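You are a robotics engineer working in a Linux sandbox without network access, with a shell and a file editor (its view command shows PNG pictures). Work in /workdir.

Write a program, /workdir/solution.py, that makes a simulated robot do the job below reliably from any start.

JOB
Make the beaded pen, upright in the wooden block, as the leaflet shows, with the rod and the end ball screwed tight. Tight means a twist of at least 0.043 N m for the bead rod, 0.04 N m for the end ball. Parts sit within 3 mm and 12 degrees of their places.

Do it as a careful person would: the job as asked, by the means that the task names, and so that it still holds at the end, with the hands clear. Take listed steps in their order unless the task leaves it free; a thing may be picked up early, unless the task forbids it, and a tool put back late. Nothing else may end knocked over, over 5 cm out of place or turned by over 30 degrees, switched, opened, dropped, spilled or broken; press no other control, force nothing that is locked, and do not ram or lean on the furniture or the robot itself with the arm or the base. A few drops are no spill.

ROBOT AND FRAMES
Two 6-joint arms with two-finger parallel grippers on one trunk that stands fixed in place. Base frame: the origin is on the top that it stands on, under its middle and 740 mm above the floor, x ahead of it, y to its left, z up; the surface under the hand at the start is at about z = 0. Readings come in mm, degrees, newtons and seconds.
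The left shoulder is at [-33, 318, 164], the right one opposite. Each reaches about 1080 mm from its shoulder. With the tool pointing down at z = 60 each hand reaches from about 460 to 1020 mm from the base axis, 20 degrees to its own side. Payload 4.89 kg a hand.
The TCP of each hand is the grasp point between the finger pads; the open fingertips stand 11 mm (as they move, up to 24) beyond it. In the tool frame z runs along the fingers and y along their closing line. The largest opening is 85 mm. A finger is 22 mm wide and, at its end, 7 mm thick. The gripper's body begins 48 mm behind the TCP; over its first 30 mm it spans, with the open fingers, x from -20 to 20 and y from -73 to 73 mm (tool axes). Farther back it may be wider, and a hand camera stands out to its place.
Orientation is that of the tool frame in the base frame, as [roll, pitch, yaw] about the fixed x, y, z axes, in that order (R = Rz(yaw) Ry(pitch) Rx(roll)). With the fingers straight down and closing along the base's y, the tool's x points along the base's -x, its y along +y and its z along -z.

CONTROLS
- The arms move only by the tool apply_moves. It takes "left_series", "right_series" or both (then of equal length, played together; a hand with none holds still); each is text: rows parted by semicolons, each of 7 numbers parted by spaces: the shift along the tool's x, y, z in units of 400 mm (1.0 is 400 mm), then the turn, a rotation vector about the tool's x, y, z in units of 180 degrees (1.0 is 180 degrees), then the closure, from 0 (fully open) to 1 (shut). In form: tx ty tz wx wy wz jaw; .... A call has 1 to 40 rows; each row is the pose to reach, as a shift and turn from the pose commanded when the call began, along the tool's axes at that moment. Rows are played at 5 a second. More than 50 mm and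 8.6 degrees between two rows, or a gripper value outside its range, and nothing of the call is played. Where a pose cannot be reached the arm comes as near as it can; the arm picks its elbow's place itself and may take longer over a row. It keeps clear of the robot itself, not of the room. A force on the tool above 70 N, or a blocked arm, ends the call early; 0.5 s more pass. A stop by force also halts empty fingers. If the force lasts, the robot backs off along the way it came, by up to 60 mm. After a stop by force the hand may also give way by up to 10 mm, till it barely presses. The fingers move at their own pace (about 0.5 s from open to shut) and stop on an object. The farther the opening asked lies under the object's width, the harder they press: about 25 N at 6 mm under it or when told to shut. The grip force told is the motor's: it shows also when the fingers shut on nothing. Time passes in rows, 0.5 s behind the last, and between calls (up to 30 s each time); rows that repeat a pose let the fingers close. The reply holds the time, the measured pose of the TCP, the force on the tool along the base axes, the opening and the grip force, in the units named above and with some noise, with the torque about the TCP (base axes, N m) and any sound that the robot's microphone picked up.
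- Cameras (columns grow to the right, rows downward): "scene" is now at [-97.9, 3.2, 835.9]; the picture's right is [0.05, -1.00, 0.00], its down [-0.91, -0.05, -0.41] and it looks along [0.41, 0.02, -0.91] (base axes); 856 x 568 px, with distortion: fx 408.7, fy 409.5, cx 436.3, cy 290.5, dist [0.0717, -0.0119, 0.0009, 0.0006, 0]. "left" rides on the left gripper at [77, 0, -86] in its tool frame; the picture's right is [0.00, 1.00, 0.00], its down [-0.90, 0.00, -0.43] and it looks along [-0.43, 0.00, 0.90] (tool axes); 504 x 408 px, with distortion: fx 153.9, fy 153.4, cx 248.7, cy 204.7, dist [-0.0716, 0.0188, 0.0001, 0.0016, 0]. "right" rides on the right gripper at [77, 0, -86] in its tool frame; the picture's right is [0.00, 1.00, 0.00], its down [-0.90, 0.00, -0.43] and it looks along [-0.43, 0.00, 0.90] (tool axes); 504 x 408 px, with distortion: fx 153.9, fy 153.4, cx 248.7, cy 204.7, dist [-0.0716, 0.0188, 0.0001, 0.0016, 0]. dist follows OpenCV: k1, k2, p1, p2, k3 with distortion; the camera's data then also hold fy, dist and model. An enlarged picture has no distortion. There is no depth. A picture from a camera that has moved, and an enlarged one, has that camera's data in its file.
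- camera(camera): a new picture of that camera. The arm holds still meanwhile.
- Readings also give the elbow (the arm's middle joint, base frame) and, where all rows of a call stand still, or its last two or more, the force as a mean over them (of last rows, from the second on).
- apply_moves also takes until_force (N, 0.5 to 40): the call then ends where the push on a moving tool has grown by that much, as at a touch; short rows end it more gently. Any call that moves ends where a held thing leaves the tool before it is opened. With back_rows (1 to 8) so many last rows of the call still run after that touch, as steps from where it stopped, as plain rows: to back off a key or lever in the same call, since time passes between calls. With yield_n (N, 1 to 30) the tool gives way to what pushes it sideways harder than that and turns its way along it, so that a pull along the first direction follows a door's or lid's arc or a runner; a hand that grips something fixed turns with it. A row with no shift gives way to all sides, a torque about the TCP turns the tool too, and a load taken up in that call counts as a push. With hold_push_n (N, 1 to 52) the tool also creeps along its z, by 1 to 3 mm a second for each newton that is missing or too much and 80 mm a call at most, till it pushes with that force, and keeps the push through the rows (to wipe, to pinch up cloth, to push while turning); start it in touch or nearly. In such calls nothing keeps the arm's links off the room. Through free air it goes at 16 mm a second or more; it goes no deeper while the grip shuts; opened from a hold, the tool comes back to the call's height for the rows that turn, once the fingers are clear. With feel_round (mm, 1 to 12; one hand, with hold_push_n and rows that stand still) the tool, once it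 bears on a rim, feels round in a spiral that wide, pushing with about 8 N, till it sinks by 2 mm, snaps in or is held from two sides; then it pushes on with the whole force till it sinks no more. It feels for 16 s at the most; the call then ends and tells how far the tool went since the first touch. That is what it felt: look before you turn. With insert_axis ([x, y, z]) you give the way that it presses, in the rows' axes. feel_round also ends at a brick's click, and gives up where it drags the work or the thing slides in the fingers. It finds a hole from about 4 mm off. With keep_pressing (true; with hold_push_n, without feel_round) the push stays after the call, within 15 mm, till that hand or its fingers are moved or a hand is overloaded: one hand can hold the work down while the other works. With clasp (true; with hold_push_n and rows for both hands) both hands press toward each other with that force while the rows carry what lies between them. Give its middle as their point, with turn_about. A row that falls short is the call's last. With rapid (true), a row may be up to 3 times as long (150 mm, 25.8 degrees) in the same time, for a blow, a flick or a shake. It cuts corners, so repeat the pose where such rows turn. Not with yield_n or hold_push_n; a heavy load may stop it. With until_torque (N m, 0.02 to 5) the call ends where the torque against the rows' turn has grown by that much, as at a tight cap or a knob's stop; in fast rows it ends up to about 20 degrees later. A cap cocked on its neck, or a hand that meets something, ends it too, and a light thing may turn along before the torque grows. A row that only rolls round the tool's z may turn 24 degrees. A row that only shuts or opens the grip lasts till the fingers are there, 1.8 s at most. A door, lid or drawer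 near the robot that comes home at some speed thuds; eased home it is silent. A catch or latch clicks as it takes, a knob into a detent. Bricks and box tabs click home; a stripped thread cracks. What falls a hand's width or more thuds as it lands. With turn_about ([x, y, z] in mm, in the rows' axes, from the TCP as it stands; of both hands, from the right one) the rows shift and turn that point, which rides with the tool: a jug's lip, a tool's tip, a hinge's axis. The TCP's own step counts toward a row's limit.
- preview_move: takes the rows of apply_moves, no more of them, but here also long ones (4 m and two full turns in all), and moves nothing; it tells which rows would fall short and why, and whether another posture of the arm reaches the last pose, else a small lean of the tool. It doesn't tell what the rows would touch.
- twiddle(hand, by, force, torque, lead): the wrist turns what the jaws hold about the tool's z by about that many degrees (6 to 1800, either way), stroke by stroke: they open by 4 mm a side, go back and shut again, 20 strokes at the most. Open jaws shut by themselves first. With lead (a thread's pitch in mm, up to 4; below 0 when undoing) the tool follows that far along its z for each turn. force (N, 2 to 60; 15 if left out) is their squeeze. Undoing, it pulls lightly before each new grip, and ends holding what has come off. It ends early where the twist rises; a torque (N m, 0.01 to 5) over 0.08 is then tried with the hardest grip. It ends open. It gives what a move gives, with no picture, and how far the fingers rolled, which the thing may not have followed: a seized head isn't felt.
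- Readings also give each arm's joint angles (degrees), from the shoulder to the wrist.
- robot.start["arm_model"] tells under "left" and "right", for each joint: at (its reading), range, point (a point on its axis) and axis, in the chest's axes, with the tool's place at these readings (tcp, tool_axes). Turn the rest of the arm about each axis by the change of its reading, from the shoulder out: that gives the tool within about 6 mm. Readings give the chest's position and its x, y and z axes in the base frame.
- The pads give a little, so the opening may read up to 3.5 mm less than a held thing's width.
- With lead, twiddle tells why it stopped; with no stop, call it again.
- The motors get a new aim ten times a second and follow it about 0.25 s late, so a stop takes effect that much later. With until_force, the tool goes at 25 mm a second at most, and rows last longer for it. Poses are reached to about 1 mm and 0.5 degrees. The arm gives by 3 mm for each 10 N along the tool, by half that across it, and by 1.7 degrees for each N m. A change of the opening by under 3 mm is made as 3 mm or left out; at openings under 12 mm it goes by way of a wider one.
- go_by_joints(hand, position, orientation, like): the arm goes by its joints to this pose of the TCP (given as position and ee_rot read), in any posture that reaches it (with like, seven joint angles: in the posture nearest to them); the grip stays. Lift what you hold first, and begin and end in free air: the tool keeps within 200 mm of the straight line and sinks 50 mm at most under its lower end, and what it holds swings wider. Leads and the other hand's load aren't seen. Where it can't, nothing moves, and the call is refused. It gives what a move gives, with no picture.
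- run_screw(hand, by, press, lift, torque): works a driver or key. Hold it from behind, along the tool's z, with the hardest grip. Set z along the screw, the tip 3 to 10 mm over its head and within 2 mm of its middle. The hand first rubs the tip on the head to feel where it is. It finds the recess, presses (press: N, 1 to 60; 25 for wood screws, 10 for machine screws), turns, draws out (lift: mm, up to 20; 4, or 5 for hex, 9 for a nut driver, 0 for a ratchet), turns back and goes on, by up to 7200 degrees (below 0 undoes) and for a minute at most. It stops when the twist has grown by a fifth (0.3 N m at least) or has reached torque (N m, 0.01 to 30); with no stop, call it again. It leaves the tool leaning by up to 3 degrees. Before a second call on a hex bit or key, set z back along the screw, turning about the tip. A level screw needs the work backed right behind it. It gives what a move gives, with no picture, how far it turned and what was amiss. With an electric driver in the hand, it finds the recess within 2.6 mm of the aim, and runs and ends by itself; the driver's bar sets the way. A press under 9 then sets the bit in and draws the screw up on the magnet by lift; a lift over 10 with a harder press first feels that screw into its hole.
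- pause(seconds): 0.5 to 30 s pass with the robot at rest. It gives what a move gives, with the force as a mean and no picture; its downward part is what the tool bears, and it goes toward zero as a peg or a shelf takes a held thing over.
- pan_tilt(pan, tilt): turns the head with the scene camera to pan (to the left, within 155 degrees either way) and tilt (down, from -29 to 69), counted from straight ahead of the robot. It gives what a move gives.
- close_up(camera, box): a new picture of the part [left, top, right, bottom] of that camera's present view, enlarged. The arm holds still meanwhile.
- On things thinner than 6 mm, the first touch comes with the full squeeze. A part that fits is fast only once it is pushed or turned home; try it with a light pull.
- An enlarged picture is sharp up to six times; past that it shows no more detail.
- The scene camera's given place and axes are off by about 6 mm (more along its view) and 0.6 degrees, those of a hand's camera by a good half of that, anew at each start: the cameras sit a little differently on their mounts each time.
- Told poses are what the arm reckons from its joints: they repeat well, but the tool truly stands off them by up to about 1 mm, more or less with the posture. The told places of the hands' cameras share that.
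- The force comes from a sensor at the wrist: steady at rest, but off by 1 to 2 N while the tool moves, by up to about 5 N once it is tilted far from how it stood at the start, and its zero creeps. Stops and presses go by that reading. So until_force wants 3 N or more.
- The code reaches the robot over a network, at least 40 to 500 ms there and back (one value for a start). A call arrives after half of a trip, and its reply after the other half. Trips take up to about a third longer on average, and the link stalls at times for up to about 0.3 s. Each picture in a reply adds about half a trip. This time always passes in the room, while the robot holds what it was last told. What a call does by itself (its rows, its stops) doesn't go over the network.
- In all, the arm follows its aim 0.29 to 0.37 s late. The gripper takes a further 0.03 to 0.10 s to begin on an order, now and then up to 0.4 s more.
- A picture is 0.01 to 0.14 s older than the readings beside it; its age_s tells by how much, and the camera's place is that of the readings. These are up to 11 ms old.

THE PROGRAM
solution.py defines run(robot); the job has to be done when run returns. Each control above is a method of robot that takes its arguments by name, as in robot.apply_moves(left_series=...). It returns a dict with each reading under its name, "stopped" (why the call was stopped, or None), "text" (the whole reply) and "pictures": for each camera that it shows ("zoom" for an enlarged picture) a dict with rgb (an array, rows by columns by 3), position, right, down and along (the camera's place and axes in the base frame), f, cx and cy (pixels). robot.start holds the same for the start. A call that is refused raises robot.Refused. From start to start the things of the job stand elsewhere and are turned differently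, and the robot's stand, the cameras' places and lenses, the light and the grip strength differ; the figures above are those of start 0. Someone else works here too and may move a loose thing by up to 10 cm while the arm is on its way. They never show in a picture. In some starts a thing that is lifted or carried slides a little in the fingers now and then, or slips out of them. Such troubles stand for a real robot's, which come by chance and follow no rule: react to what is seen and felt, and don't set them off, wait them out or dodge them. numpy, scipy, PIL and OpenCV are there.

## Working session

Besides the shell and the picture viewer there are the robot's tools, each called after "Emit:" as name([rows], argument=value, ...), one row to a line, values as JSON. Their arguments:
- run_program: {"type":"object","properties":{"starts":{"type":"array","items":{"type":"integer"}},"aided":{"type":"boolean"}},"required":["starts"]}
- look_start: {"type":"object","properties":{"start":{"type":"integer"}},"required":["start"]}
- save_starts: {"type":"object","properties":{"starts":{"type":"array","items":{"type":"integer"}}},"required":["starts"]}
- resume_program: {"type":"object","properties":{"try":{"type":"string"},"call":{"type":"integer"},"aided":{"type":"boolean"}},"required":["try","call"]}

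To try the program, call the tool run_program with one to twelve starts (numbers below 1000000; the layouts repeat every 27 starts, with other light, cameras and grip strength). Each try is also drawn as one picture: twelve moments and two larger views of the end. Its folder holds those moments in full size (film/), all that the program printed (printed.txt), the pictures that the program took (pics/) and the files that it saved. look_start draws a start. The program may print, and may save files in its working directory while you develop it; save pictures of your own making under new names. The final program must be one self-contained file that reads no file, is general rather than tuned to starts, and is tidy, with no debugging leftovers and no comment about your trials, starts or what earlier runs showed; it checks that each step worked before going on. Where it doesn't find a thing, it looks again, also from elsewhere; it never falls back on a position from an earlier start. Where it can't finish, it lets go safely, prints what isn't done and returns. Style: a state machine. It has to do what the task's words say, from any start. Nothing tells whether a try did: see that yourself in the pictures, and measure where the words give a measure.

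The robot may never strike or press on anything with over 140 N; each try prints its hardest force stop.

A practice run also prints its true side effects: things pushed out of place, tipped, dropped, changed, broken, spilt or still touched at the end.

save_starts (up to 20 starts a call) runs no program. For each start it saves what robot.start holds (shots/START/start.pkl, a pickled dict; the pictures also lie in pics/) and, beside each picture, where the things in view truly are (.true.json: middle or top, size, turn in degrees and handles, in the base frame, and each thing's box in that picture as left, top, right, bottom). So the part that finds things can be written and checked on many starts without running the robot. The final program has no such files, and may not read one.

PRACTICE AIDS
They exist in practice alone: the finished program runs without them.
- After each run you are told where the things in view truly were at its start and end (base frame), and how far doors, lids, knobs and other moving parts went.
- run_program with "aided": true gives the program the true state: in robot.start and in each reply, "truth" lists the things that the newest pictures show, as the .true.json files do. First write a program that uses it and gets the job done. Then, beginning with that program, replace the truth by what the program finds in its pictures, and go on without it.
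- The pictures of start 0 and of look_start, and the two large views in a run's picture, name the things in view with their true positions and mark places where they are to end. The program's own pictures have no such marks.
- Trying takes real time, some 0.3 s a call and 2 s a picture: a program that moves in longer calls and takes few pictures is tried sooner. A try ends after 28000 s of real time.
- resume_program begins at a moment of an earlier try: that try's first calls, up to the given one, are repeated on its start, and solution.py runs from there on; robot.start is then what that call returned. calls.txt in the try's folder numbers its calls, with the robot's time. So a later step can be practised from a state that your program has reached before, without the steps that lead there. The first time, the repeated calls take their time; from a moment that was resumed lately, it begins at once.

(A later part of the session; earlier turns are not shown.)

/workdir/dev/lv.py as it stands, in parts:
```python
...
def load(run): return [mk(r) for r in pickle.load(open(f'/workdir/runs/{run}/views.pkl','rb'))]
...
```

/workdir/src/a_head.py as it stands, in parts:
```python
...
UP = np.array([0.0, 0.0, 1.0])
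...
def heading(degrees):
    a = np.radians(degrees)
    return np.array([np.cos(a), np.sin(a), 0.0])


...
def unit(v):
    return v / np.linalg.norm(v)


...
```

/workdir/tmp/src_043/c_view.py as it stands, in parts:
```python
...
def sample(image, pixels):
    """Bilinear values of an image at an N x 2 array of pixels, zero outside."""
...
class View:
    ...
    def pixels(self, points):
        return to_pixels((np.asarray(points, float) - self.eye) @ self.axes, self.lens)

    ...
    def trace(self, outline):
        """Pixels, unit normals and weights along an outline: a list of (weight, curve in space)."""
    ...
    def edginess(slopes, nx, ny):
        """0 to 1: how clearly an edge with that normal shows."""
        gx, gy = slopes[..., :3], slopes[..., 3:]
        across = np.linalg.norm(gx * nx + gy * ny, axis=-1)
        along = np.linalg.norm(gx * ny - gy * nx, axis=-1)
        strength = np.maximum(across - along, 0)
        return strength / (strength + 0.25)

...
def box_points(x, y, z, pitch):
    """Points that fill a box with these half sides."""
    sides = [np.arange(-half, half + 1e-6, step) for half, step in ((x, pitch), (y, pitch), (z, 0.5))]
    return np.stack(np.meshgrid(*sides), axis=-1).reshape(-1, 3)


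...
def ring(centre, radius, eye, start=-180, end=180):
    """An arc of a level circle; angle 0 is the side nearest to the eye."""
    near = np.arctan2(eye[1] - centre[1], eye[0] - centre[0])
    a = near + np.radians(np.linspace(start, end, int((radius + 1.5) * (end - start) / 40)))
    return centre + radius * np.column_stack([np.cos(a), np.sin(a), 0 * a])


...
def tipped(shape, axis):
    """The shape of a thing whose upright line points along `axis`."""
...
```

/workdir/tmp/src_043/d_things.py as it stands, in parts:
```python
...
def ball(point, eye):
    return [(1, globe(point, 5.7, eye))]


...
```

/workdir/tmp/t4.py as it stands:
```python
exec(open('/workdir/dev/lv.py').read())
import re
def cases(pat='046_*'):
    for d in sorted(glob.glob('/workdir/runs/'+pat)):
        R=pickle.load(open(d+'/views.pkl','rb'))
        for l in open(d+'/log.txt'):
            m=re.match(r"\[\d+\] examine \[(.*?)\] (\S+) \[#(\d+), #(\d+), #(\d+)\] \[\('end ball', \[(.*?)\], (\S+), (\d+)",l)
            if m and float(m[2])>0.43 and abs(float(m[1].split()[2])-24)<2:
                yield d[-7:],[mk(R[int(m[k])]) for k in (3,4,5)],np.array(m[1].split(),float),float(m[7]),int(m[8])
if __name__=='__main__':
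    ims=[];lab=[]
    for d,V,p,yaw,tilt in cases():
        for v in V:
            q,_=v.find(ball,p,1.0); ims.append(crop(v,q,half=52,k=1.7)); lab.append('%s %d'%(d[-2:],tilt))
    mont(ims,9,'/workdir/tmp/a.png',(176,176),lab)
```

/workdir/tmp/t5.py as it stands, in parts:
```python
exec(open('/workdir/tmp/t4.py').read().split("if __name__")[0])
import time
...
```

```bash
cd /workdir && cat > tmp/t6.py <<'E'
exec(open('/workdir/tmp/t4.py').read().split("if __name__")[0])
import time
def axes_(step,top):
    return np.array([np.sin(t)*heading(a)+np.cos(t)*UP for t in np.radians(np.arange(0,top+1,step)) for a in np.arange(0,360,step/max(np.sin(t),0.01))])
A=axes_(8,180); out=[]
shapes=[lambda p,e:[(1,ring(p,5.9,e,-50,50))],lambda p,e:[(1,ring(p-5.3*UP,r,e)) for r in (3.2,2.1)]]
for d,V,p,yaw,tilt in cases('047_*'):
    M=np.zeros((2,len(A),3,2)); B=np.zeros((len(A),3))
    for j,v in enumerate(V):
        B[:,j]=A@unit(p-v.eye); s0=v.slopes
        sp=p+box_points(0.6,0.6,0,0.3)
        for g,gain in enumerate((1,0.25)):
            v.slopes=s0*gain
            for i,a in enumerate(A):
                for k,sh in enumerate(shapes):
                    if (abs(B[i,j])<0.8 if k==0 else B[i,j]>0.1):
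                        pts,n,w=v.trace(tipped(sh,a)(p,v.eye)); sh_=v.pixels(sp)-v.pixels(p)
                        S=sample(v.slopes,(pts[None]+sh_[:,None]).reshape(-1,2)).reshape(len(sp),len(pts),6)
                        M[g,i,j,k]=(v.edginess(S,n[:,:1],n[:,1:])@w).max()
    out.append((d,tilt,M,B,p)); print(d[-2:],tilt,end='; ',flush=True)
pickle.dump((A,out),open('/workdir/tmp/ball.pkl','wb'))
E
python3 tmp/t6.py; cat > tmp/t7.py <<'E'
import pickle,numpy as np,itertools
A,out=pickle.load(open('/workdir/tmp/ball.pkl','rb')); T=np.degrees(np.arccos(A[:,2].clip(-1,1)))
def run(g,cb,fb,b0,b1,w,bonus,show=False):
    ok=0; mg=[]
    for d,tilt,M,B,p in out:
        S=((M[g,:,:,0]-b0)*(abs(B)<cb)+w*(M[g,:,:,1]-b1)*(B>fb)).sum(1); S[0]+=bonus
        good=abs(T-tilt)<17; m=S[good].max()-S[~good].max(); mg.append(m); ok+=m>0
        if show: print(d[-2:],tilt,round(T[S.argmax()]),'%.2f'%m,end=' | ')
    return ok,np.sort(mg)[:3].round(2),round(np.mean(np.minimum(mg,0.15)),3)
R=[]
for g,cb,fb,b0,b1,w,bonus in itertools.product((0,1),(0.5,0.6,0.7,0.8),(0.1,0.25),(0.1,0.15,0.2,0.25,0.3,0.4,0.5),(0.1,0.2,0.3,0.4,0.5),(1,2),(0,0.1,0.2)):
    r=run(g,cb,fb,b0,b1,w,bonus); R.append((r[0],r[2],(g,cb,fb,b0,b1,w,bonus),r[1]))
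R.sort(key=lambda r:(-r[0],-r[1])); print(len(out))
for r in R[:6]+[r for r in R if r[2][0]==0][:3]: print(r)
run(*R[0][2],show=True)
E
python3 tmp/t7.py
```

```text
t0 0; t0 45; t0 146; t0 180; t0 180; t0 146; t0 165; t0 165; t0 165; 10 0; 10 81; 10 123; 10 146; 10 146; 10 101; 10 74; 10 63; 10 63; t4 0; t4 81; t4 63; t4 123; t4 104; t4 123; t4 146; t4 165; t4 146; t7 0; t7 146; t7 165; t7 123; t7 69; t7 0; t7 64; t7 146; t7 101; 36
(np.int64(29), np.float64(0.044), (1, 0.5, 0.1, 0.1, 0.2, 2, 0.2), array([-0.48, -0.46, -0.32]))
(np.int64(29), np.float64(0.03), (1, 0.5, 0.1, 0.1, 0.2, 2, 0.1), array([-0.58, -0.56, -0.42]))
(np.int64(29), np.float64(0.023), (0, 0.5, 0.1, 0.25, 0.4, 2, 0.2), array([-0.77, -0.72, -0.51]))
(np.int64(29), np.float64(0.016), (1, 0.5, 0.1, 0.1, 0.2, 2, 0), array([-0.68, -0.66, -0.52]))
(np.int64(29), np.float64(0.009), (0, 0.5, 0.1, 0.25, 0.4, 2, 0.1), array([-0.87, -0.82, -0.61]))
(np.int64(29), np.float64(-0.004), (0, 0.7, 0.1, 0.25, 0.4, 2, 0.2), array([-0.77, -0.77, -0.76]))
(np.int64(29), np.float64(0.023), (0, 0.5, 0.1, 0.25, 0.4, 2, 0.2), array([-0.77, -0.72, -0.51]))
(np.int64(29), np.float64(0.009), (0, 0.5, 0.1, 0.25, 0.4, 2, 0.1), array([-0.87, -0.82, -0.61]))
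(np.int64(29), np.float64(-0.004), (0, 0.7, 0.1, 0.25, 0.4, 2, 0.2), array([-0.77, -0.77, -0.76]))
t0 0 88 -0.48 | t0 45 120 -0.30 | t0 146 136 1.01 | t0 180 176 0.24 | t0 180 176 0.50 | t0 146 136 0.74 | t0 165 168 0.78 | t0 165 168 0.44 | t0 165 168 0.10 | 10 0 96 -0.21 | 10 81 80 0.27 | 10 123 120 0.87 | 10 146 144 0.87 | 10 146 144 0.82 | 10 101 104 0.02 | 10 74 72 0.11 | 10 63 72 0.11 | 10 63 88 -0.13 | t4 0 88 -0.46 | t4 81 80 0.02 | t4 63 64 0.03 | t4 123 120 0.82 | t4 104 104 0.58 | t4 123 120 1.06 | t4 146 144 0.87 | t4 165 168 0.57 | t4 146 144 1.37 | t7 0 144 -0.20 | t7 146 136 0.49 | t7 165 168 1.08 | t7 123 120 1.25 | t7 69 72 0.09 | t7 0 120 -0.32 | t7 64 72 0.03 | t7 146 152 0.96 | t7 101 96 0.33 | 
```

```bash
cd /workdir && wc -l src/*.py && cat src/a_head.py src/b_arm.py
```

```text
   54 src/a_head.py
  219 src/b_arm.py
  185 src/c_view.py
  231 src/d_things.py
  765 src/e_job.py
 1454 total
"""Assemble the beaded pen in its wooden block.

Lengths are in mm, angles in degrees, and places in the base frame unless said otherwise.
"""
import colorsys
from collections import Counter, namedtuple
from itertools import product

import cv2
import numpy as np
from scipy.ndimage import maximum_filter
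from scipy.optimize import least_squares, minimize
from scipy.spatial.transform import Rotation

UP = np.array([0.0, 0.0, 1.0])


class Trouble(Exception):
    """A step did not work out; the message says what was seen or felt."""


class Dropped(Trouble):
    """The robot told that a held thing has left its hand."""


def heading(degrees):
    a = np.radians(degrees)
    return np.array([np.cos(a), np.sin(a), 0.0])


def azimuth(v):
    return float(np.degrees(np.arctan2(v[1], v[0])))


def at_height(point, z):
    return np.array([point[0], point[1], z], float)


def unit(v):
    return v / np.linalg.norm(v)


def apart(a, b):
    """Distance between two points as seen from above."""
    return float(np.hypot(a[0] - b[0], a[1] - b[1]))


def attitude(yaw, lean=0.0):
    """Tool axes with the camera toward azimuth `yaw` and the fingers tipped that way by `lean`."""
    c, s = np.cos(np.radians(lean)), np.sin(np.radians(lean))
    x, z = c * heading(yaw) + s * UP, s * heading(yaw) - c * UP
    return np.column_stack([x, np.cross(z, x), z])


# --------------------------------------------------------------------------- the arms

SIDE = {"left": 1, "right": -1}
UPPER_ARM, FOREARM, WRIST_OFFSET, WRIST_LINK, TOOL_LENGTH = 425.0, 392.0, 134.0, 100.0, 242.0
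FULL_OPENING = 85.0
FINGERTIP, HALF_FINGER = 24.0, 11.0
CAMERA_IN_TOOL = np.array([77.0, 0.0, -86.0])
CAMERA_AXES_IN_TOOL = np.array([[0, 1, 0], [-0.9028, 0, -0.43], [-0.43, 0, 0.9028]]).T


def capsule(a, b, radius):
    """A rounded bar as a chain of balls: rows of x, y, z, radius."""
    a, b = np.asarray(a, float), np.asarray(b, float)
    count = int(np.linalg.norm(b - a) / max(0.6 * radius, 8.0)) + 2
    return np.column_stack([np.linspace(a, b, count), np.full(count, radius)])


def gap(first, second):
    """The least free space between two sets of balls."""
    reach = np.linalg.norm(first[:, None, :3] - second[None, :, :3], axis=2)
    return float((reach - first[:, None, 3] - second[None, :, 3]).min())


MAST = np.vstack([capsule([-10, 0, 0], [-65, 0, 800], 28), capsule([0, 0, 60], [60, 0, 60], 30)])
LEAFLET_HEIGHT = 275.0


class Posture:
    """How an arm stands, elbow up, with its tool at a pose; `fits` tells if its joints allow it."""

    def __init__(self, base, place, axes, opening):
        side = np.sign(base[1])
        x, y, z = axes.T
        centre = place - TOOL_LENGTH * z
        reach = max(apart(centre, base), WRIST_OFFSET)
        swing = np.arctan2(centre[1] - base[1], centre[0] - base[0]) + side * np.arcsin(WRIST_OFFSET / reach)
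        ahead = heading(np.degrees(swing))
        inward = side * np.cross(ahead, UP)
        link = unit(side * np.cross(inward, z) + 1e-9)
        wrist = centre - WRIST_LINK * link - WRIST_OFFSET * inward
        out, rise = (wrist - base) @ ahead, wrist[2] - base[2]
        cos_elbow = (out ** 2 + rise ** 2 - UPPER_ARM ** 2 - FOREARM ** 2) / (2 * UPPER_ARM * FOREARM)
        bend = np.arccos(np.clip(cos_elbow, -1, 1))
        lift = np.arctan2(out, rise) - np.arctan2(FOREARM * np.sin(bend), UPPER_ARM + FOREARM * np.cos(bend))
        elbow = base + UPPER_ARM * (np.sin(lift) * ahead + np.cos(lift) * UP)
        pitch = np.degrees(lift + bend + np.arctan2(link[2], link @ ahead))
        roll = np.degrees(np.arctan2(np.cross(link, x) @ z, -link @ x))
        self.neutral_yaw = np.degrees(swing) + 180
        self.fits = (reach > WRIST_OFFSET + 10 and 12 < np.degrees(bend) < 160 and abs(np.degrees(lift)) < 90
                     and pitch > -60 and abs(z @ inward) < 0.975 and abs(roll) < 165)
        self.root = np.vstack([capsule(base - 160 * UP, base - 90 * UP, 72),
                               capsule(base - 40 * UP, base + 20 * UP, 60),
                               capsule(base, base + 155 * inward, 60),
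                               capsule(base + 138 * inward, elbow + 138 * inward, 50)])
        self.limb = np.vstack([capsule(elbow + 150 * inward, elbow + 10 * inward, 58), capsule(elbow, wrist, 42)])
        self.wrist = np.vstack([capsule(wrist - 10 * inward, wrist + WRIST_OFFSET * inward, 42),
                                capsule(centre - 120 * link, centre + 10 * link, 42),
                                capsule(centre - 20 * z, place - 105 * z, 42)])
        half = opening / 2
        self.tool = np.vstack([capsule(place - 70 * z - 38 * y, place - 70 * z + 38 * y, 26),
                               capsule(place - 92 * z + 80 * x, place - 100 * z + 40 * x, 27)]
                              + [capsule(place + 12 * z + s * (half + 4) * y, place - 45 * z + s * (half + 26) * y, 12)
                                 for s in (-1, 1)])

    def room(self, obstacles, leaflet_foot):
        """The least free space round the arm; negative if the pose is out of reach.

        The leaflet slopes up and away from the line x = `leaflet_foot`. Its width is not known, so the space
        behind that slope counts against a pose without ruling it out.
        """
        if not self.fits:
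            return -1000.0
        arm = np.vstack([self.limb, self.wrist])
        x, _, z, radius = (moving := np.vstack([arm, self.tool])).T
        to_leaflet = (np.maximum(0.9 * (leaflet_foot - x) + 0.45 * z, z - LEAFLET_HEIGHT) - radius).min()
        return min(gap(np.vstack([self.wrist, self.tool]), self.root), gap(moving, obstacles),
                   2 * ((arm[:, 2] - arm[:, 3]).min() - 35), max(to_leaflet, to_leaflet / 20))


class Hand:
    """One arm: keeps track of its commanded pose, and turns absolute poses into rows."""

    def __init__(self, robot, name, readings):
        self.robot, self.name, self.readings = robot, name, readings
        self.base = np.array(robot.start["arm_model"][name]["point"][0]) + readings["chest position"]
        self.aim, self.aim_axes = self.place, self.axes
        self.jaw = float(np.clip(1 - self.opening / FULL_OPENING, 0, 1))
        self.camera_shift, self.camera_turn = np.zeros(3), np.eye(3)
        self.white, self.parked, self.calibrated = np.ones(3), False, False
        self.yaw = self.lean = 0.0
        self.take_bearings(self.posture().neutral_yaw)

    def reading(self, what):
        return np.array(self.readings[f"{self.name}_{what}"], float)

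    @property
    def place(self):
        return self.reading("position")

    @property
    def axes(self):
        return Rotation.from_euler("xyz", self.reading("ee_rot"), degrees=True).as_matrix()

    @property
    def opening(self):
        return float(self.reading("opening"))

    def posture(self, place=None, yaw=None, lean=0.0, opening=30.0):
        if place is None:
            return Posture(self.base, self.place, self.axes, self.opening)
        return Posture(self.base, np.asarray(place, float), attitude(180 if yaw is None else yaw, lean), opening)

    def take_bearings(self, near_yaw):
        """Set yaw and lean from the readings, with the yaw counted on from `near_yaw`."""
        _, y, z = self.axes.T
        yaw = np.degrees(np.arctan2(y[0], -y[1]))
        self.yaw = near_yaw + (yaw - near_yaw + 180) % 360 - 180
        self.lean = np.degrees(np.arctan2(z @ heading(yaw), -z[2]))

    def series(self, poses):
        rows = []
        for place, yaw, lean in poses:
            shift = self.aim_axes.T @ (place - self.aim) / 400
            turn = Rotation.from_matrix(self.aim_axes.T @ attitude(yaw, lean)).as_rotvec() / np.pi
            if abs(yaw - self.yaw) > 180:
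                turn -= 2 * unit(turn)
            rows.append(" ".join(f"{v:.6f}" for v in (*shift, *turn, self.jaw)))
        return {f"{self.name}_series": ";".join(rows)}

    def can_reach(self, poses):
        return "every row is in reach" in self.robot.preview_move(**self.series(poses))["text"]

    def play(self, poses, **options):
        """Run one call through the (place, yaw, lean) poses. True if it simply ended at the last one."""
        reply = self.robot.apply_moves(**self.series(poses), **options)
        self.readings.update(reply)
        place, yaw, lean = poses[-1]
        miss = Rotation.from_matrix(self.axes @ attitude(yaw, lean).T).as_rotvec()
        if (reply["stopped"] or "hold_push_n" in options
                or np.linalg.norm(self.place - place) > 4 or np.linalg.norm(miss) > 0.035):
            self.aim, self.aim_axes = self.place, self.axes
            self.take_bearings((self.yaw + yaw) / 2)
            if "left the tool" in (reply["stopped"] or ""):
                raise Dropped("it slipped out of the hand")
            return False
        # The readings scatter about the commanded pose, so its estimate follows them only slowly.
        trust = 0.25 if np.linalg.norm(self.reading("contact_force")) < 3 else 0.0
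        self.aim = place + trust * (self.place - place)
        self.aim_axes = Rotation.from_rotvec(trust * miss).as_matrix() @ attitude(yaw, lean)
        self.yaw, self.lean = yaw, lean
        return True

    def slide(self, place=None, yaw=None, lean=None, opening=None, step=40.0, turn_step=8.0, about=None,
              rest=1, **options):
        """Go straight to a pose, or swing round the upright line through `about`. True if it got there."""
        start = np.array([*self.aim, self.yaw, self.lean])
        goal = np.array([*(self.aim if place is None else place),
                         self.yaw if yaw is None else yaw, self.lean if lean is None else lean])
        if opening is not None:
            self.jaw = float(np.clip(1 - opening / FULL_OPENING, 0, 1))
        change = goal - start
        count = int(max(1, np.ceil(np.linalg.norm(change[:3]) / step), np.ceil(np.hypot(*change[3:]) / turn_step)))
        poses = []
        for row in np.linspace(start, goal, count + 1)[1:]:
            if about is not None:
                row[:3] = about + Rotation.from_rotvec(UP * np.radians(row[3] - start[3])).apply(row[:3] - about)
            poses.append((row[:3], row[3], row[4]))
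        per_call = int(min(36, 160 * count / max(np.hypot(*change[3:]), 1e-6)))
        for first in range(0, count, per_call):
            batch = poses[first:first + per_call]
            if not self.play(batch + batch[-1:] * rest, **options):
                return False
        return True

    def go(self, place=None, yaw=None, lean=None, opening=None, **pace):
        """A move through free air, which has to arrive."""
        if not self.slide(place, yaw, lean, opening, **pace):
            raise Trouble(f"the {self.name} hand did not arrive ({self.readings['stopped'] or 'it fell short'})")

    def feel(self, place, force=4.0, step=2.0):
        """Creep toward a place. True if something stopped the hand on the way."""
        return not self.slide(place, step=step, until_force=force)

    def press(self, force, search):
        """Push along the tool till it sinks no more, feeling round for the way in where it bears on a rim."""
        self.play([(self.aim, self.yaw, self.lean)] * 10, hold_push_n=force, feel_round=search)

    def push(self):
        """The upward force on the tool at rest."""
        self.readings.update(self.robot.pause(seconds=1))
        return float(self.reading("contact_force")[2])

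    def set_fingers(self, opening):
        self.slide(opening=opening, rest=2)
        return self.opening

    def twist(self, axis):
        """The torque on the tool about an upright line; positive where it resists a clockwise turn."""
        felt = []
        for _ in range(4):
            self.readings.update(self.robot.pause(seconds=0.5))
            felt.append(self.reading("torque")[2] + np.cross(self.place - axis, self.reading("contact_force"))[2] / 1000)
        log('   felt', np.array(felt))
        return float(np.mean(felt))

    def look(self):
        return View(self.robot.camera(camera=self.name)["pictures"][self.name], self)

    def zoom(self, point, times=6.0):
        """An enlarged picture about a point."""
        lens = self.robot.start["pictures"][self.name]
        height, width = lens["rgb"].shape[:2]
        seen = CAMERA_AXES_IN_TOOL.T @ (self.axes.T @ (point - self.place) - CAMERA_IN_TOOL)
        half = np.array([width, height]) / (2 * times)
        middle = np.clip(to_pixels(seen, lens), half, [width, height] - half)
        box = [int(round(v)) for v in (*(middle - half), *(middle + half))]
        return View(self.robot.close_up(camera=self.name, box=box)["pictures"]["zoom"], self)
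```

```bash
cd /workdir && cat src/c_view.py src/d_things.py
```

```text
# --------------------------------------------------------------------------- pictures


def to_pixels(seen, lens):
    """Pixels of points that are given in the camera's own axes."""
    x, y = np.moveaxis(seen[..., :2] / np.maximum(seen[..., 2:], 1.0), -1, 0)
    if "dist" in lens:
        k1, k2, p1, p2, k3 = lens["dist"]
        r2 = x * x + y * y
        radial = 1 + r2 * (k1 + r2 * (k2 + r2 * k3))
        x, y = (x * radial + 2 * p1 * x * y + p2 * (r2 + 2 * x * x),
                y * radial + 2 * p2 * x * y + p1 * (r2 + 2 * y * y))
    return np.stack([lens["cx"] + lens["f"] * x, lens["cy"] + lens.get("fy", lens["f"]) * y], axis=-1)


def sample(image, pixels):
    """Bilinear values of an image at an N x 2 array of pixels, zero outside."""
    height, width = image.shape[:2]
    inside = (pixels >= 0).all(1) & (pixels[:, 0] < width - 1) & (pixels[:, 1] < height - 1)
    pixels = np.where(inside[:, None], pixels, 0)
    (u, v), (a, b) = pixels.astype(int).T, (pixels % 1).T[:, :, None]
    mixed = ((image[v, u] * (1 - a) + image[v, u + 1] * a) * (1 - b)
             + (image[v + 1, u] * (1 - a) + image[v + 1, u + 1] * a) * b)
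    return mixed * inside[:, None]


class View:
    """A hand camera's picture with its corrected pose, and the tool's pose at that moment."""

    def __init__(self, picture, hand):
        self.lens = picture
        self.rgb = picture["rgb"].astype(np.float32)
        self.told_eye = np.array(picture["position"], float)
        self.told_axes = np.column_stack([picture[k] for k in ("right", "down", "along")])
        self.tool_axes = self.told_axes @ CAMERA_AXES_IN_TOOL.T
        self.tool_place = self.told_eye - self.tool_axes @ CAMERA_IN_TOOL
        self.correct(hand.camera_shift, hand.camera_turn)
        smooth = cv2.GaussianBlur(np.sqrt(self.rgb), (0, 0), 1.1)
        self.slopes = np.dstack([cv2.Sobel(smooth, cv2.CV_32F, *d, ksize=3) / 8 for d in ((1, 0), (0, 1))])

    def correct(self, shift, turn):
        """Apply the error of the camera's mounting, given in the tool's axes."""
        self.eye = self.told_eye + self.tool_axes @ shift
        self.axes = self.tool_axes @ turn @ self.tool_axes.T @ self.told_axes

    def pixels(self, points):
        return to_pixels((np.asarray(points, float) - self.eye) @ self.axes, self.lens)

    def grain(self, point):
        """The size of a pixel at a point."""
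        return np.linalg.norm(point - self.eye) / self.lens["f"]

    def on_level(self, point, z):
        """Where the line of sight through a point meets the height z."""
        return self.eye + (point - self.eye) * (z - self.eye[2]) / (point[2] - self.eye[2])

    def in_tool(self, point):
        return self.tool_axes.T @ (point - self.tool_place)

    def from_tool(self, point):
        return self.tool_place + self.tool_axes @ point

    def trace(self, outline):
        """Pixels, unit normals and weights along an outline: a list of (weight, curve in space)."""
        points, normals, weights = [], [], []
        for weight, curve in outline:
            line = self.pixels(curve)
            along = np.gradient(line, axis=0)
            points.append(line)
            normals.append(along[:, ::-1] * [1, -1] / (np.linalg.norm(along, axis=1, keepdims=True) + 1e-9))
            weights.append(np.full(len(line), weight / len(line)))
        weights = np.concatenate(weights)
        return np.vstack(points), np.vstack(normals), weights / weights[weights > 0].sum()

    @staticmethod
    def edginess(slopes, nx, ny):
        """0 to 1: how clearly an edge with that normal shows."""
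        gx, gy = slopes[..., :3], slopes[..., 3:]
        across = np.linalg.norm(gx * nx + gy * ny, axis=-1)
        along = np.linalg.norm(gx * ny - gy * nx, axis=-1)
        strength = np.maximum(across - along, 0)
        return strength / (strength + 0.25)

    def match(self, outline):
        """Up to 1: how well the picture's edges follow an outline. Curves of negative weight must not show."""
        points, normals, weights = self.trace(outline)
        return float(weights @ self.edginess(sample(self.slopes, points), normals[:, :1], normals[:, 1:]))

    def votes(self, shape, guess, spots, slack=0.0):
        """How well a shape would match at, or within `slack` of, each of the spots near a guess."""
        points, normals, weights = self.trace(shape(guess, self.eye))
        shifts = np.round(self.pixels(spots) - self.pixels(guess)).astype(int)
        width, height = np.ptp(shifts, axis=0) + 1
        padded = np.pad(self.slopes, ((height, height), (width, width), (0, 0)))
        tally = np.zeros((height, width))
        corners = np.round(points).astype(int) + shifts.min(axis=0) + [width, height]
        for (u, v), normal, weight in zip(corners, normals, weights):
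            window = padded[max(v, 0):max(v + height, 0), max(u, 0):max(u + width, 0)]
            if window.shape[:2] == tally.shape:
                tally += weight * self.edginess(window, *normal)
        tally = maximum_filter(tally, 1 + 2 * round(slack / self.grain(guess)))
        columns, rows = (shifts - shifts.min(axis=0)).T
        return tally[rows, columns]

    def find(self, shape, guess, radius, sideways=None):
        """Fit the outline shape(point, eye) near a guess, at its height. Gives the point and the match."""
        right, pitch = unit(at_height(self.axes[:, 0], 0)), self.grain(guess)
        spots = guess + box_points(radius, sideways or radius, 0, pitch) @ [np.cross(UP, right), right, UP]
        rough = spots[self.votes(shape, guess, spots).argmax()]
        best = minimize(lambda d: -self.match(shape(rough + [*d, 0], self.eye)), [0, 0], method="Nelder-Mead",
                        options={"initial_simplex": [[0, 0], [0.2, 0], [0, 0.2]], "xatol": 0.01, "fatol": 1e-3})
        return rough + [*best.x, 0], -best.fun

    def likely_spots(self, shape, middle, radius):
        """The few places on the level of `middle` where a shape matches best."""
        spots = middle + box_points(radius, radius, 0, self.grain(middle))
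        votes, found = self.votes(shape, middle, spots), []
        for _ in range(8):
            found.append(spots[votes.argmax()])
            votes[np.linalg.norm(spots - found[-1], axis=1) < 8] = -1
        return found

    def colour(self, point, radius, white):
        """Hue, saturation and brightness of a round thing where it is most colourful; highlights bleach the rest."""
        spots = np.vstack([globe(point, share * radius, self.eye) for share in (0.6, 0.75, 0.85)])
        colours = sample(self.rgb, self.pixels(spots)) / white
        chroma = np.ptp(colours, axis=1)
        hue, saturation, value = colorsys.rgb_to_hsv(*np.median(colours[chroma >= np.percentile(chroma, 60)], axis=0))
        return 360 * hue, saturation, value

    def plan(self, corner, shape, z, pitch):
        """The picture as a map of the level z: rows run along x and columns along y from `corner`."""
        i, j = np.indices(shape)
        grid = self.pixels(np.dstack([corner[0] + pitch * i, corner[1] + pitch * j, np.full(shape, z)]))
        return cv2.remap(self.rgb, grid.astype(np.float32), None, cv2.INTER_LINEAR, borderValue=(0, 0, 0))


def box_points(x, y, z, pitch):
    """Points that fill a box with these half sides."""
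    sides = [np.arange(-half, half + 1e-6, step) for half, step in ((x, pitch), (y, pitch), (z, 0.5))]
    return np.stack(np.meshgrid(*sides), axis=-1).reshape(-1, 3)


def find_in_all(views, shape, guess, radius, rise):
    """Where a shape matches in several views at once, up to `rise` above or below the guess, and how well."""
    spots = guess + box_points(radius, radius, rise, 0.2)
    rough = spots[sum(view.votes(shape, guess, spots, slack=0.3) for view in views).argmax()]
    points, matches = zip(*(view.find(shape, rough, 0.6) for view in views))
    sights = [unit(point - view.eye) for point, view in zip(points, views)]
    across = [np.eye(3) - np.outer(sight, sight) for sight in sights]
    crossing = np.linalg.solve(sum(across), sum(a @ view.eye for a, view in zip(across, views)))
    return crossing, float(np.mean(matches))


def ring(centre, radius, eye, start=-180, end=180):
    """An arc of a level circle; angle 0 is the side nearest to the eye."""
    near = np.arctan2(eye[1] - centre[1], eye[0] - centre[0])
    a = near + np.radians(np.linspace(start, end, int((radius + 1.5) * (end - start) / 40)))
    return centre + radius * np.column_stack([np.cos(a), np.sin(a), 0 * a])


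def flanks(weight, point, radius, first, last, eye):
    """The outline of an upright cylinder that reaches from `first` to `last` above a point."""
    across = radius * unit(np.cross(UP, eye - point))
    axis = np.linspace(point + first * UP, point + last * UP, max(4, int(abs(last - first))))
    return [(weight / 2, axis + side * across) for side in (-1, 1)]


def tipped(shape, axis):
    """The shape of a thing whose upright line points along `axis`."""
    turn = Rotation.align_vectors([axis], [UP])[0].as_matrix()

    def outline(point, eye):
        return [(weight, point + (curve - point) @ turn.T) for weight, curve in shape(point, point + (eye - point) @ turn)]
    return outline


def globe(centre, radius, eye):
    """The outline of a ball."""
    sight = unit(centre - eye)
    across = unit(np.cross(UP, sight))
    a = np.linspace(0, 2 * np.pi, 64)[:, None]
    return centre + radius * (np.cos(a) * across + np.sin(a) * np.cross(sight, across))




# --------------------------------------------------------------------------- the things

BLOCK_SIZE, BLOCK_TOP, HOLE_RADIUS = (100, 100), 46.0, 6.45
BOARD_SIZE, BOARD_TOP = (160, 180), 18.0
RACK_SIZE, RACK_OFFSET, RACK_TOP = (120, 26), 41.0, 48.0
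MAP_CORNER, MAP_SHAPE, MAP_PITCH = np.array([-30.0, -570.0]), (200, 370), 3.0


def on_board(board, seat, z):
    """A place given along the sides of a board, which is a centre and a turn."""
    centre, turn = board
    return at_height(centre, z) + seat[0] * heading(turn) + seat[1] * heading(turn + 90)


def warmth(rgb):
    return np.log(rgb[..., 0] + 8) - np.log(rgb[..., 2] + 8)


def darkness(rgb):
    return -np.log(rgb.max(axis=-1) + 8)


def boxes(view, quality, size, top, count):
    """The best (score, centre, turn) of boxes on the table whose colour has more of a quality than the table."""
    slopes = []
    for z in (top, 0.0):
        field = cv2.GaussianBlur(quality(view.plan(MAP_CORNER, MAP_SHAPE, z, MAP_PITCH)), (0, 0), 0.7)
        slope = np.dstack(np.gradient(field))
        slopes.append(slope / (np.linalg.norm(slope, axis=2, keepdims=True) + 0.06))
    span = int(np.hypot(*size) / 2 / MAP_PITCH) + 2
    offsets = MAP_PITCH * np.dstack(np.mgrid[-span:span + 1, -span:span + 1])
    turns = np.arange(0, 90 if size[0] == size[1] else 180, 2.5)
    scores = []
    for turn in turns:
        sides = []
        for side in range(4):
            outward, along = heading(turn + 90 * side)[:2], heading(turn + 90 * side + 90)[:2]
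            line = (np.maximum(MAP_PITCH - np.abs(offsets @ outward - size[side % 2] / 2), 0)
                    * (np.abs(offsets @ along) < size[1 - side % 2] / 2 - 4))
            sides.append(np.maximum(*(cv2.filter2D(np.float32(slope @ -outward), -1, np.float32(line / line.sum()),
                                                   borderType=cv2.BORDER_CONSTANT) for slope in slopes)))
        scores.append((np.mean(sides, axis=0) + np.min(sides, axis=0)) / 2)
    best, found = np.max(scores, axis=0), []
    for _ in range(count):
        i, j = np.unravel_index(best.argmax(), best.shape)
        turn = turns[np.argmax([score[i, j] for score in scores])]
        found.append((float(best[i, j]), at_height(MAP_CORNER + MAP_PITCH * np.array([i, j]), 0), float(turn)))
        cv2.circle(best, (int(j), int(i)), int(0.8 * min(size) / MAP_PITCH), 0, -1)
    return found


def survey(view):
    """The centre and turn of those of "block", "parts" and "beads" that a picture from high up shows."""
    layout = {"block": (centre, turn) for score, centre, turn in boxes(view, warmth, BLOCK_SIZE, BLOCK_TOP, 1)
              if score > 0.35}
    for score, centre, turn in boxes(view, darkness, BOARD_SIZE, BOARD_TOP, 3)[::-1]:
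        one, other = (np.median(warmth(sample(view.rgb, view.pixels(
            [on_board((centre, turn), (x, y), RACK_TOP) for x in range(-48, 49, 4)]))))
            for y in (RACK_OFFSET, -RACK_OFFSET))
        log('board', score, centre[:2], turn, one - other)
        if score > 0.32:
            layout["parts" if abs(one - other) > 0.25 else "beads"] = (centre, turn + 180 * (other > one))
    return layout


def hole(point, eye):
    return [(1, ring(point, HOLE_RADIUS, eye))]


def barrel_top(point, eye):
    return [(2, ring(point - 0.45 * UP, 4.5, eye)), (1, ring(point, 4.07, eye)), (1, ring(point, 3.6, eye)),
            (0.7, ring(point - 0.5 * UP, 3.1, eye, 100, 260)), *flanks(2, point, 6, -16, -6, eye)]


def barrel_foot(point, eye):
    return [(1, ring(point, 6.3, eye, -90, 90)), *flanks(3, point, 6, 2, 26, eye)]


def cartridge_top(bare):
    """The chamfered end of the cartridge, of which `bare` mm show."""
    def shape(point, eye):
        return [(2, ring(point, 1.65, eye)), (2, ring(point - 0.5 * UP, 2.2, eye)),
                *flanks(2, point, 2.2, -min(bare, 14), -2, eye)]
    return shape


def cartridge_shoulder(point, eye):
    return [(3, ring(point, 2.2, eye, -90, 90)), *flanks(3, point, 2.2, 1, 18, eye),
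            *flanks(-1, point, 2.2, -9, -4, eye)]


def pinched_cartridge(point, eye):
    """The end of the cartridge while the fingers hide its sides."""
    return [(1, ring(point, 1.7, eye, -55, 55)), (2, ring(point, 1.7, eye, 125, 235))]


def rod_tip(bare):
    """The chamfered end of the rod, of which `bare` mm show."""
    def shape(point, eye):
        return [(3, ring(point - 0.7 * UP, 1.2, eye)), (0.7, ring(point, 0.5, eye)),
                *flanks(3, point, 1.2, -min(bare, 22), -2, eye), *flanks(-1, point, 1.2, 2.5, 6.5, eye)]
    return shape


def rod_cap(point, eye):
    return [(4, ring(point, 5.15, eye)), (3, ring(point - UP, 6.15, eye)), (1, ring(point, 1.2, eye, -80, 80)),
            *flanks(1, point, 1.2, 6, 20, eye)]


def round_bead(radius):
    def shape(point, eye):
        return [(4, globe(point, radius, eye)), (1, ring(point + (radius - 1.9) * UP, 1.56, eye, -90, 90))]
    return shape


def spacer(point, eye):
    return [(2, ring(point + 1.2 * UP, 6, eye)), (1, ring(point + 2 * UP, 4.9, eye)), (1, ring(point + 2 * UP, 2.37, eye))]


def ball(point, eye):
    return [(1, globe(point, 5.7, eye))]


# `mark` is the height of the shape's point while the part is on its board, and `reach` how far beyond the
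# TCP that point is held. `tint` tests hue, saturation and brightness. A long part's lead, the point that is
# aimed when it is put in, lies `drop` below that point.
Part = namedtuple("Part", "name width height mark reach shape tint seat drop", defaults=(None, None, 0))
BARREL = Part("barrel", 12, 71, 89, -1, barrel_top, seat=(-35, RACK_OFFSET), drop=54)
CARTRIDGE = Part("cartridge", 4, 78, 96, 9, cartridge_top(48), seat=(35, RACK_OFFSET), drop=71)
ROD = Part("bead rod", 2.4, 96, 114, -20, rod_tip(76), seat=(-35, -45), drop=76)
BALL = Part("end ball", 12, 11, 31.8, 18, ball, seat=(35, -45))
PINK = Part("pink bead", 12, 10, 31, 18, round_bead(6.1), lambda h, s, v: 285 < h < 349 and s > 0.08 and v > 0.6)
GOLD = Part("gold spacer", 12, 4, 28, 19, spacer, lambda h, s, v: 10 < h < 80 or s < 0.25 and v > 0.7)
WHITE = Part("white bead", 14, 12, 32, 18, round_bead(7.1), lambda h, s, v: s < 0.27 and v > 0.65)
TEAL = Part("teal bead", 18, 16, 34, 18, round_bead(8.9), lambda h, s, v: 150 < h < 215 and s > 0.2)
YELLOW = Part("yellow bead", 14, 12, 32, 18, round_bead(7.1), lambda h, s, v: 25 < h < 80 and s >= 0.27)
BEADS = [PINK, GOLD, WHITE, TEAL, YELLOW, GOLD, PINK]
LEAFLET = [BARREL, CARTRIDGE, ROD, *BEADS, BALL]
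BEAD_SEATS = [(x, y) for x in (-52, 0, 52) for y in (-55, 0, 55)]
# Flat places between the pegs, where a part can be set down.
FREE_PLACES = {"beads": [(x, y) for x in (-26, 26) for y in (-27, 27)], "parts": [(0, -12)]}

# Heights in the finished pen.
BARREL_TOP, CARTRIDGE_TOP, CAP_TOP, ROD_TOP, BALL_CENTRE = 81.0, 90.0, 96.0, 172.0, 172.5
THREAD_LENGTH = 2.25


def recognise(view, white, part, guess, radius):
    """Where a part is near a guess, and how well it matches there; 0 if its colour is wrong."""
    point, match = view.find(part.shape, guess, radius)
    if part.tint:
        log('   tint', part.name, match, *view.colour(point, part.width / 2, white))
        match *= part.tint(*view.colour(point, part.width / 2, white))
    return point, match


def hole_axis(views, bead, centre):
    """The line of the hole through a loose bead, pointing upward: its mouth is a small dark patch in the views."""
    axes = np.array([np.sin(tilt) * heading(turn) + np.cos(tilt) * UP for tilt in np.radians(np.arange(0, 91, 5))
                     for turn in np.arange(0, 360, 5 / max(np.sin(tilt), 0.01))])
    darkest = np.zeros(len(axes))
    for view in views:
        point, _ = view.find(bead.shape, centre, 0.6)
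        grain = view.grain(point)
        inside = np.zeros(view.rgb.shape[:2], np.uint8)
        cv2.fillPoly(inside, [view.pixels(globe(point, bead.width / 2 - 0.3, view.eye)).round().astype(int)], 1)
        light = np.log(cv2.GaussianBlur(view.rgb.sum(axis=2), (0, 0), 1) + 24) * inside
        brush = cv2.getStructuringElement(cv2.MORPH_ELLIPSE, (2 * int(2 / grain) + 1,) * 2)
        patches = cv2.GaussianBlur(cv2.morphologyEx(light, cv2.MORPH_BLACKHAT, brush), (0, 0), 0.6 / grain)
        mouths = point + (bead.height / 2 - 0.6) * axes * np.sign(axes @ (view.eye - point))[:, None]
        darkest += np.sqrt(sample(patches[..., None], view.pixels(mouths))[:, 0])
    return axes[darkest.argmax()]


def clutter(layout, floor):
    """What stands on a surface, as rows of x, y and margin: pegs, and the sides of the rack, block and boards."""
    def sides(board, size, middle=(0, 0)):
        return [(*on_board(board, np.add(middle, np.multiply(size, spot)), 0)[:2], 2)
                for t in np.linspace(-0.5, 0.5, 40) for spot in ((t, -0.5), (t, 0.5), (-0.5, t), (0.5, t))]
    found = sides(layout["block"], BLOCK_SIZE) + sides(layout["parts"], RACK_SIZE, (0, RACK_OFFSET))
    for name, seats in (("beads", BEAD_SEATS), ("parts", (ROD.seat, BALL.seat))):
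        if name in layout:
            found += [(*on_board(layout[name], seat, 0)[:2], 8) for seat in seats]
            found += sides(layout[name], BOARD_SIZE) if floor < BOARD_TOP else []
    return np.array(found)


class Load:
    """A part in the fingers: its point and its upright line in the tool's axes, and the pose it was taken at."""

    def __init__(self, part, hand, point, upright):
        self.part, self.origin = part, (hand.aim, hand.yaw, hand.lean)
        self.point, self.axis = hand.axes.T @ (point - hand.place) * [1, 0, 1], hand.aim_axes.T @ upright

    @property
    def lead(self):
        return self.point - self.part.drop * self.axis

    @property
    def lean(self):
        """The hand's lean at which the part is upright."""
        return np.degrees(np.arctan2(self.axis[0], -self.axis[2]))

    def sight_line(self, hand, shape, point, slides=(0,)):
        """The camera's place and the way from there to a point of the load, or None if it does not show."""
        view = hand.zoom(hand.place + hand.axes @ point)
        shape = tipped(shape, view.tool_axes @ self.axis)
        found, match = max((view.find(shape, view.from_tool(point - slide * self.axis), 6, 2) for slide in slides),
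                           key=lambda fit: fit[1])
        log('   line', view.in_tool(found), point, match, view)
        eye = view.in_tool(view.eye)
        return (eye, view.in_tool(found) - eye) if match > 0.33 else None

    def gauge(self, hand):
        """See how the part sits now: it may have slid along the fingers, and the cartridge hangs askew.

        False if it does not show anywhere near its place.
        """
        shape, point = {ROD: (rod_cap, self.lead), CARTRIDGE: (pinched_cartridge, self.point)
                        }.get(self.part, (self.part.shape, self.point))
        if not (line := self.sight_line(hand, shape, point, (0, 10) if self.part.drop else (0,))):
            return False
        eye, sight = line
        self.point = self.point + eye + sight * (point[0] - eye[0]) / sight[0] - point
        if self.part is CARTRIDGE and (line := self.sight_line(hand, cartridge_shoulder, self.lead)):
            eye, sight = line
            self.axis = unit(self.point - eye - sight * (self.lead[2] - eye[2]) / sight[2])
        log('gauge', self.point, self.lead, self.lean, truth(None, self.part.name))
        return True
```

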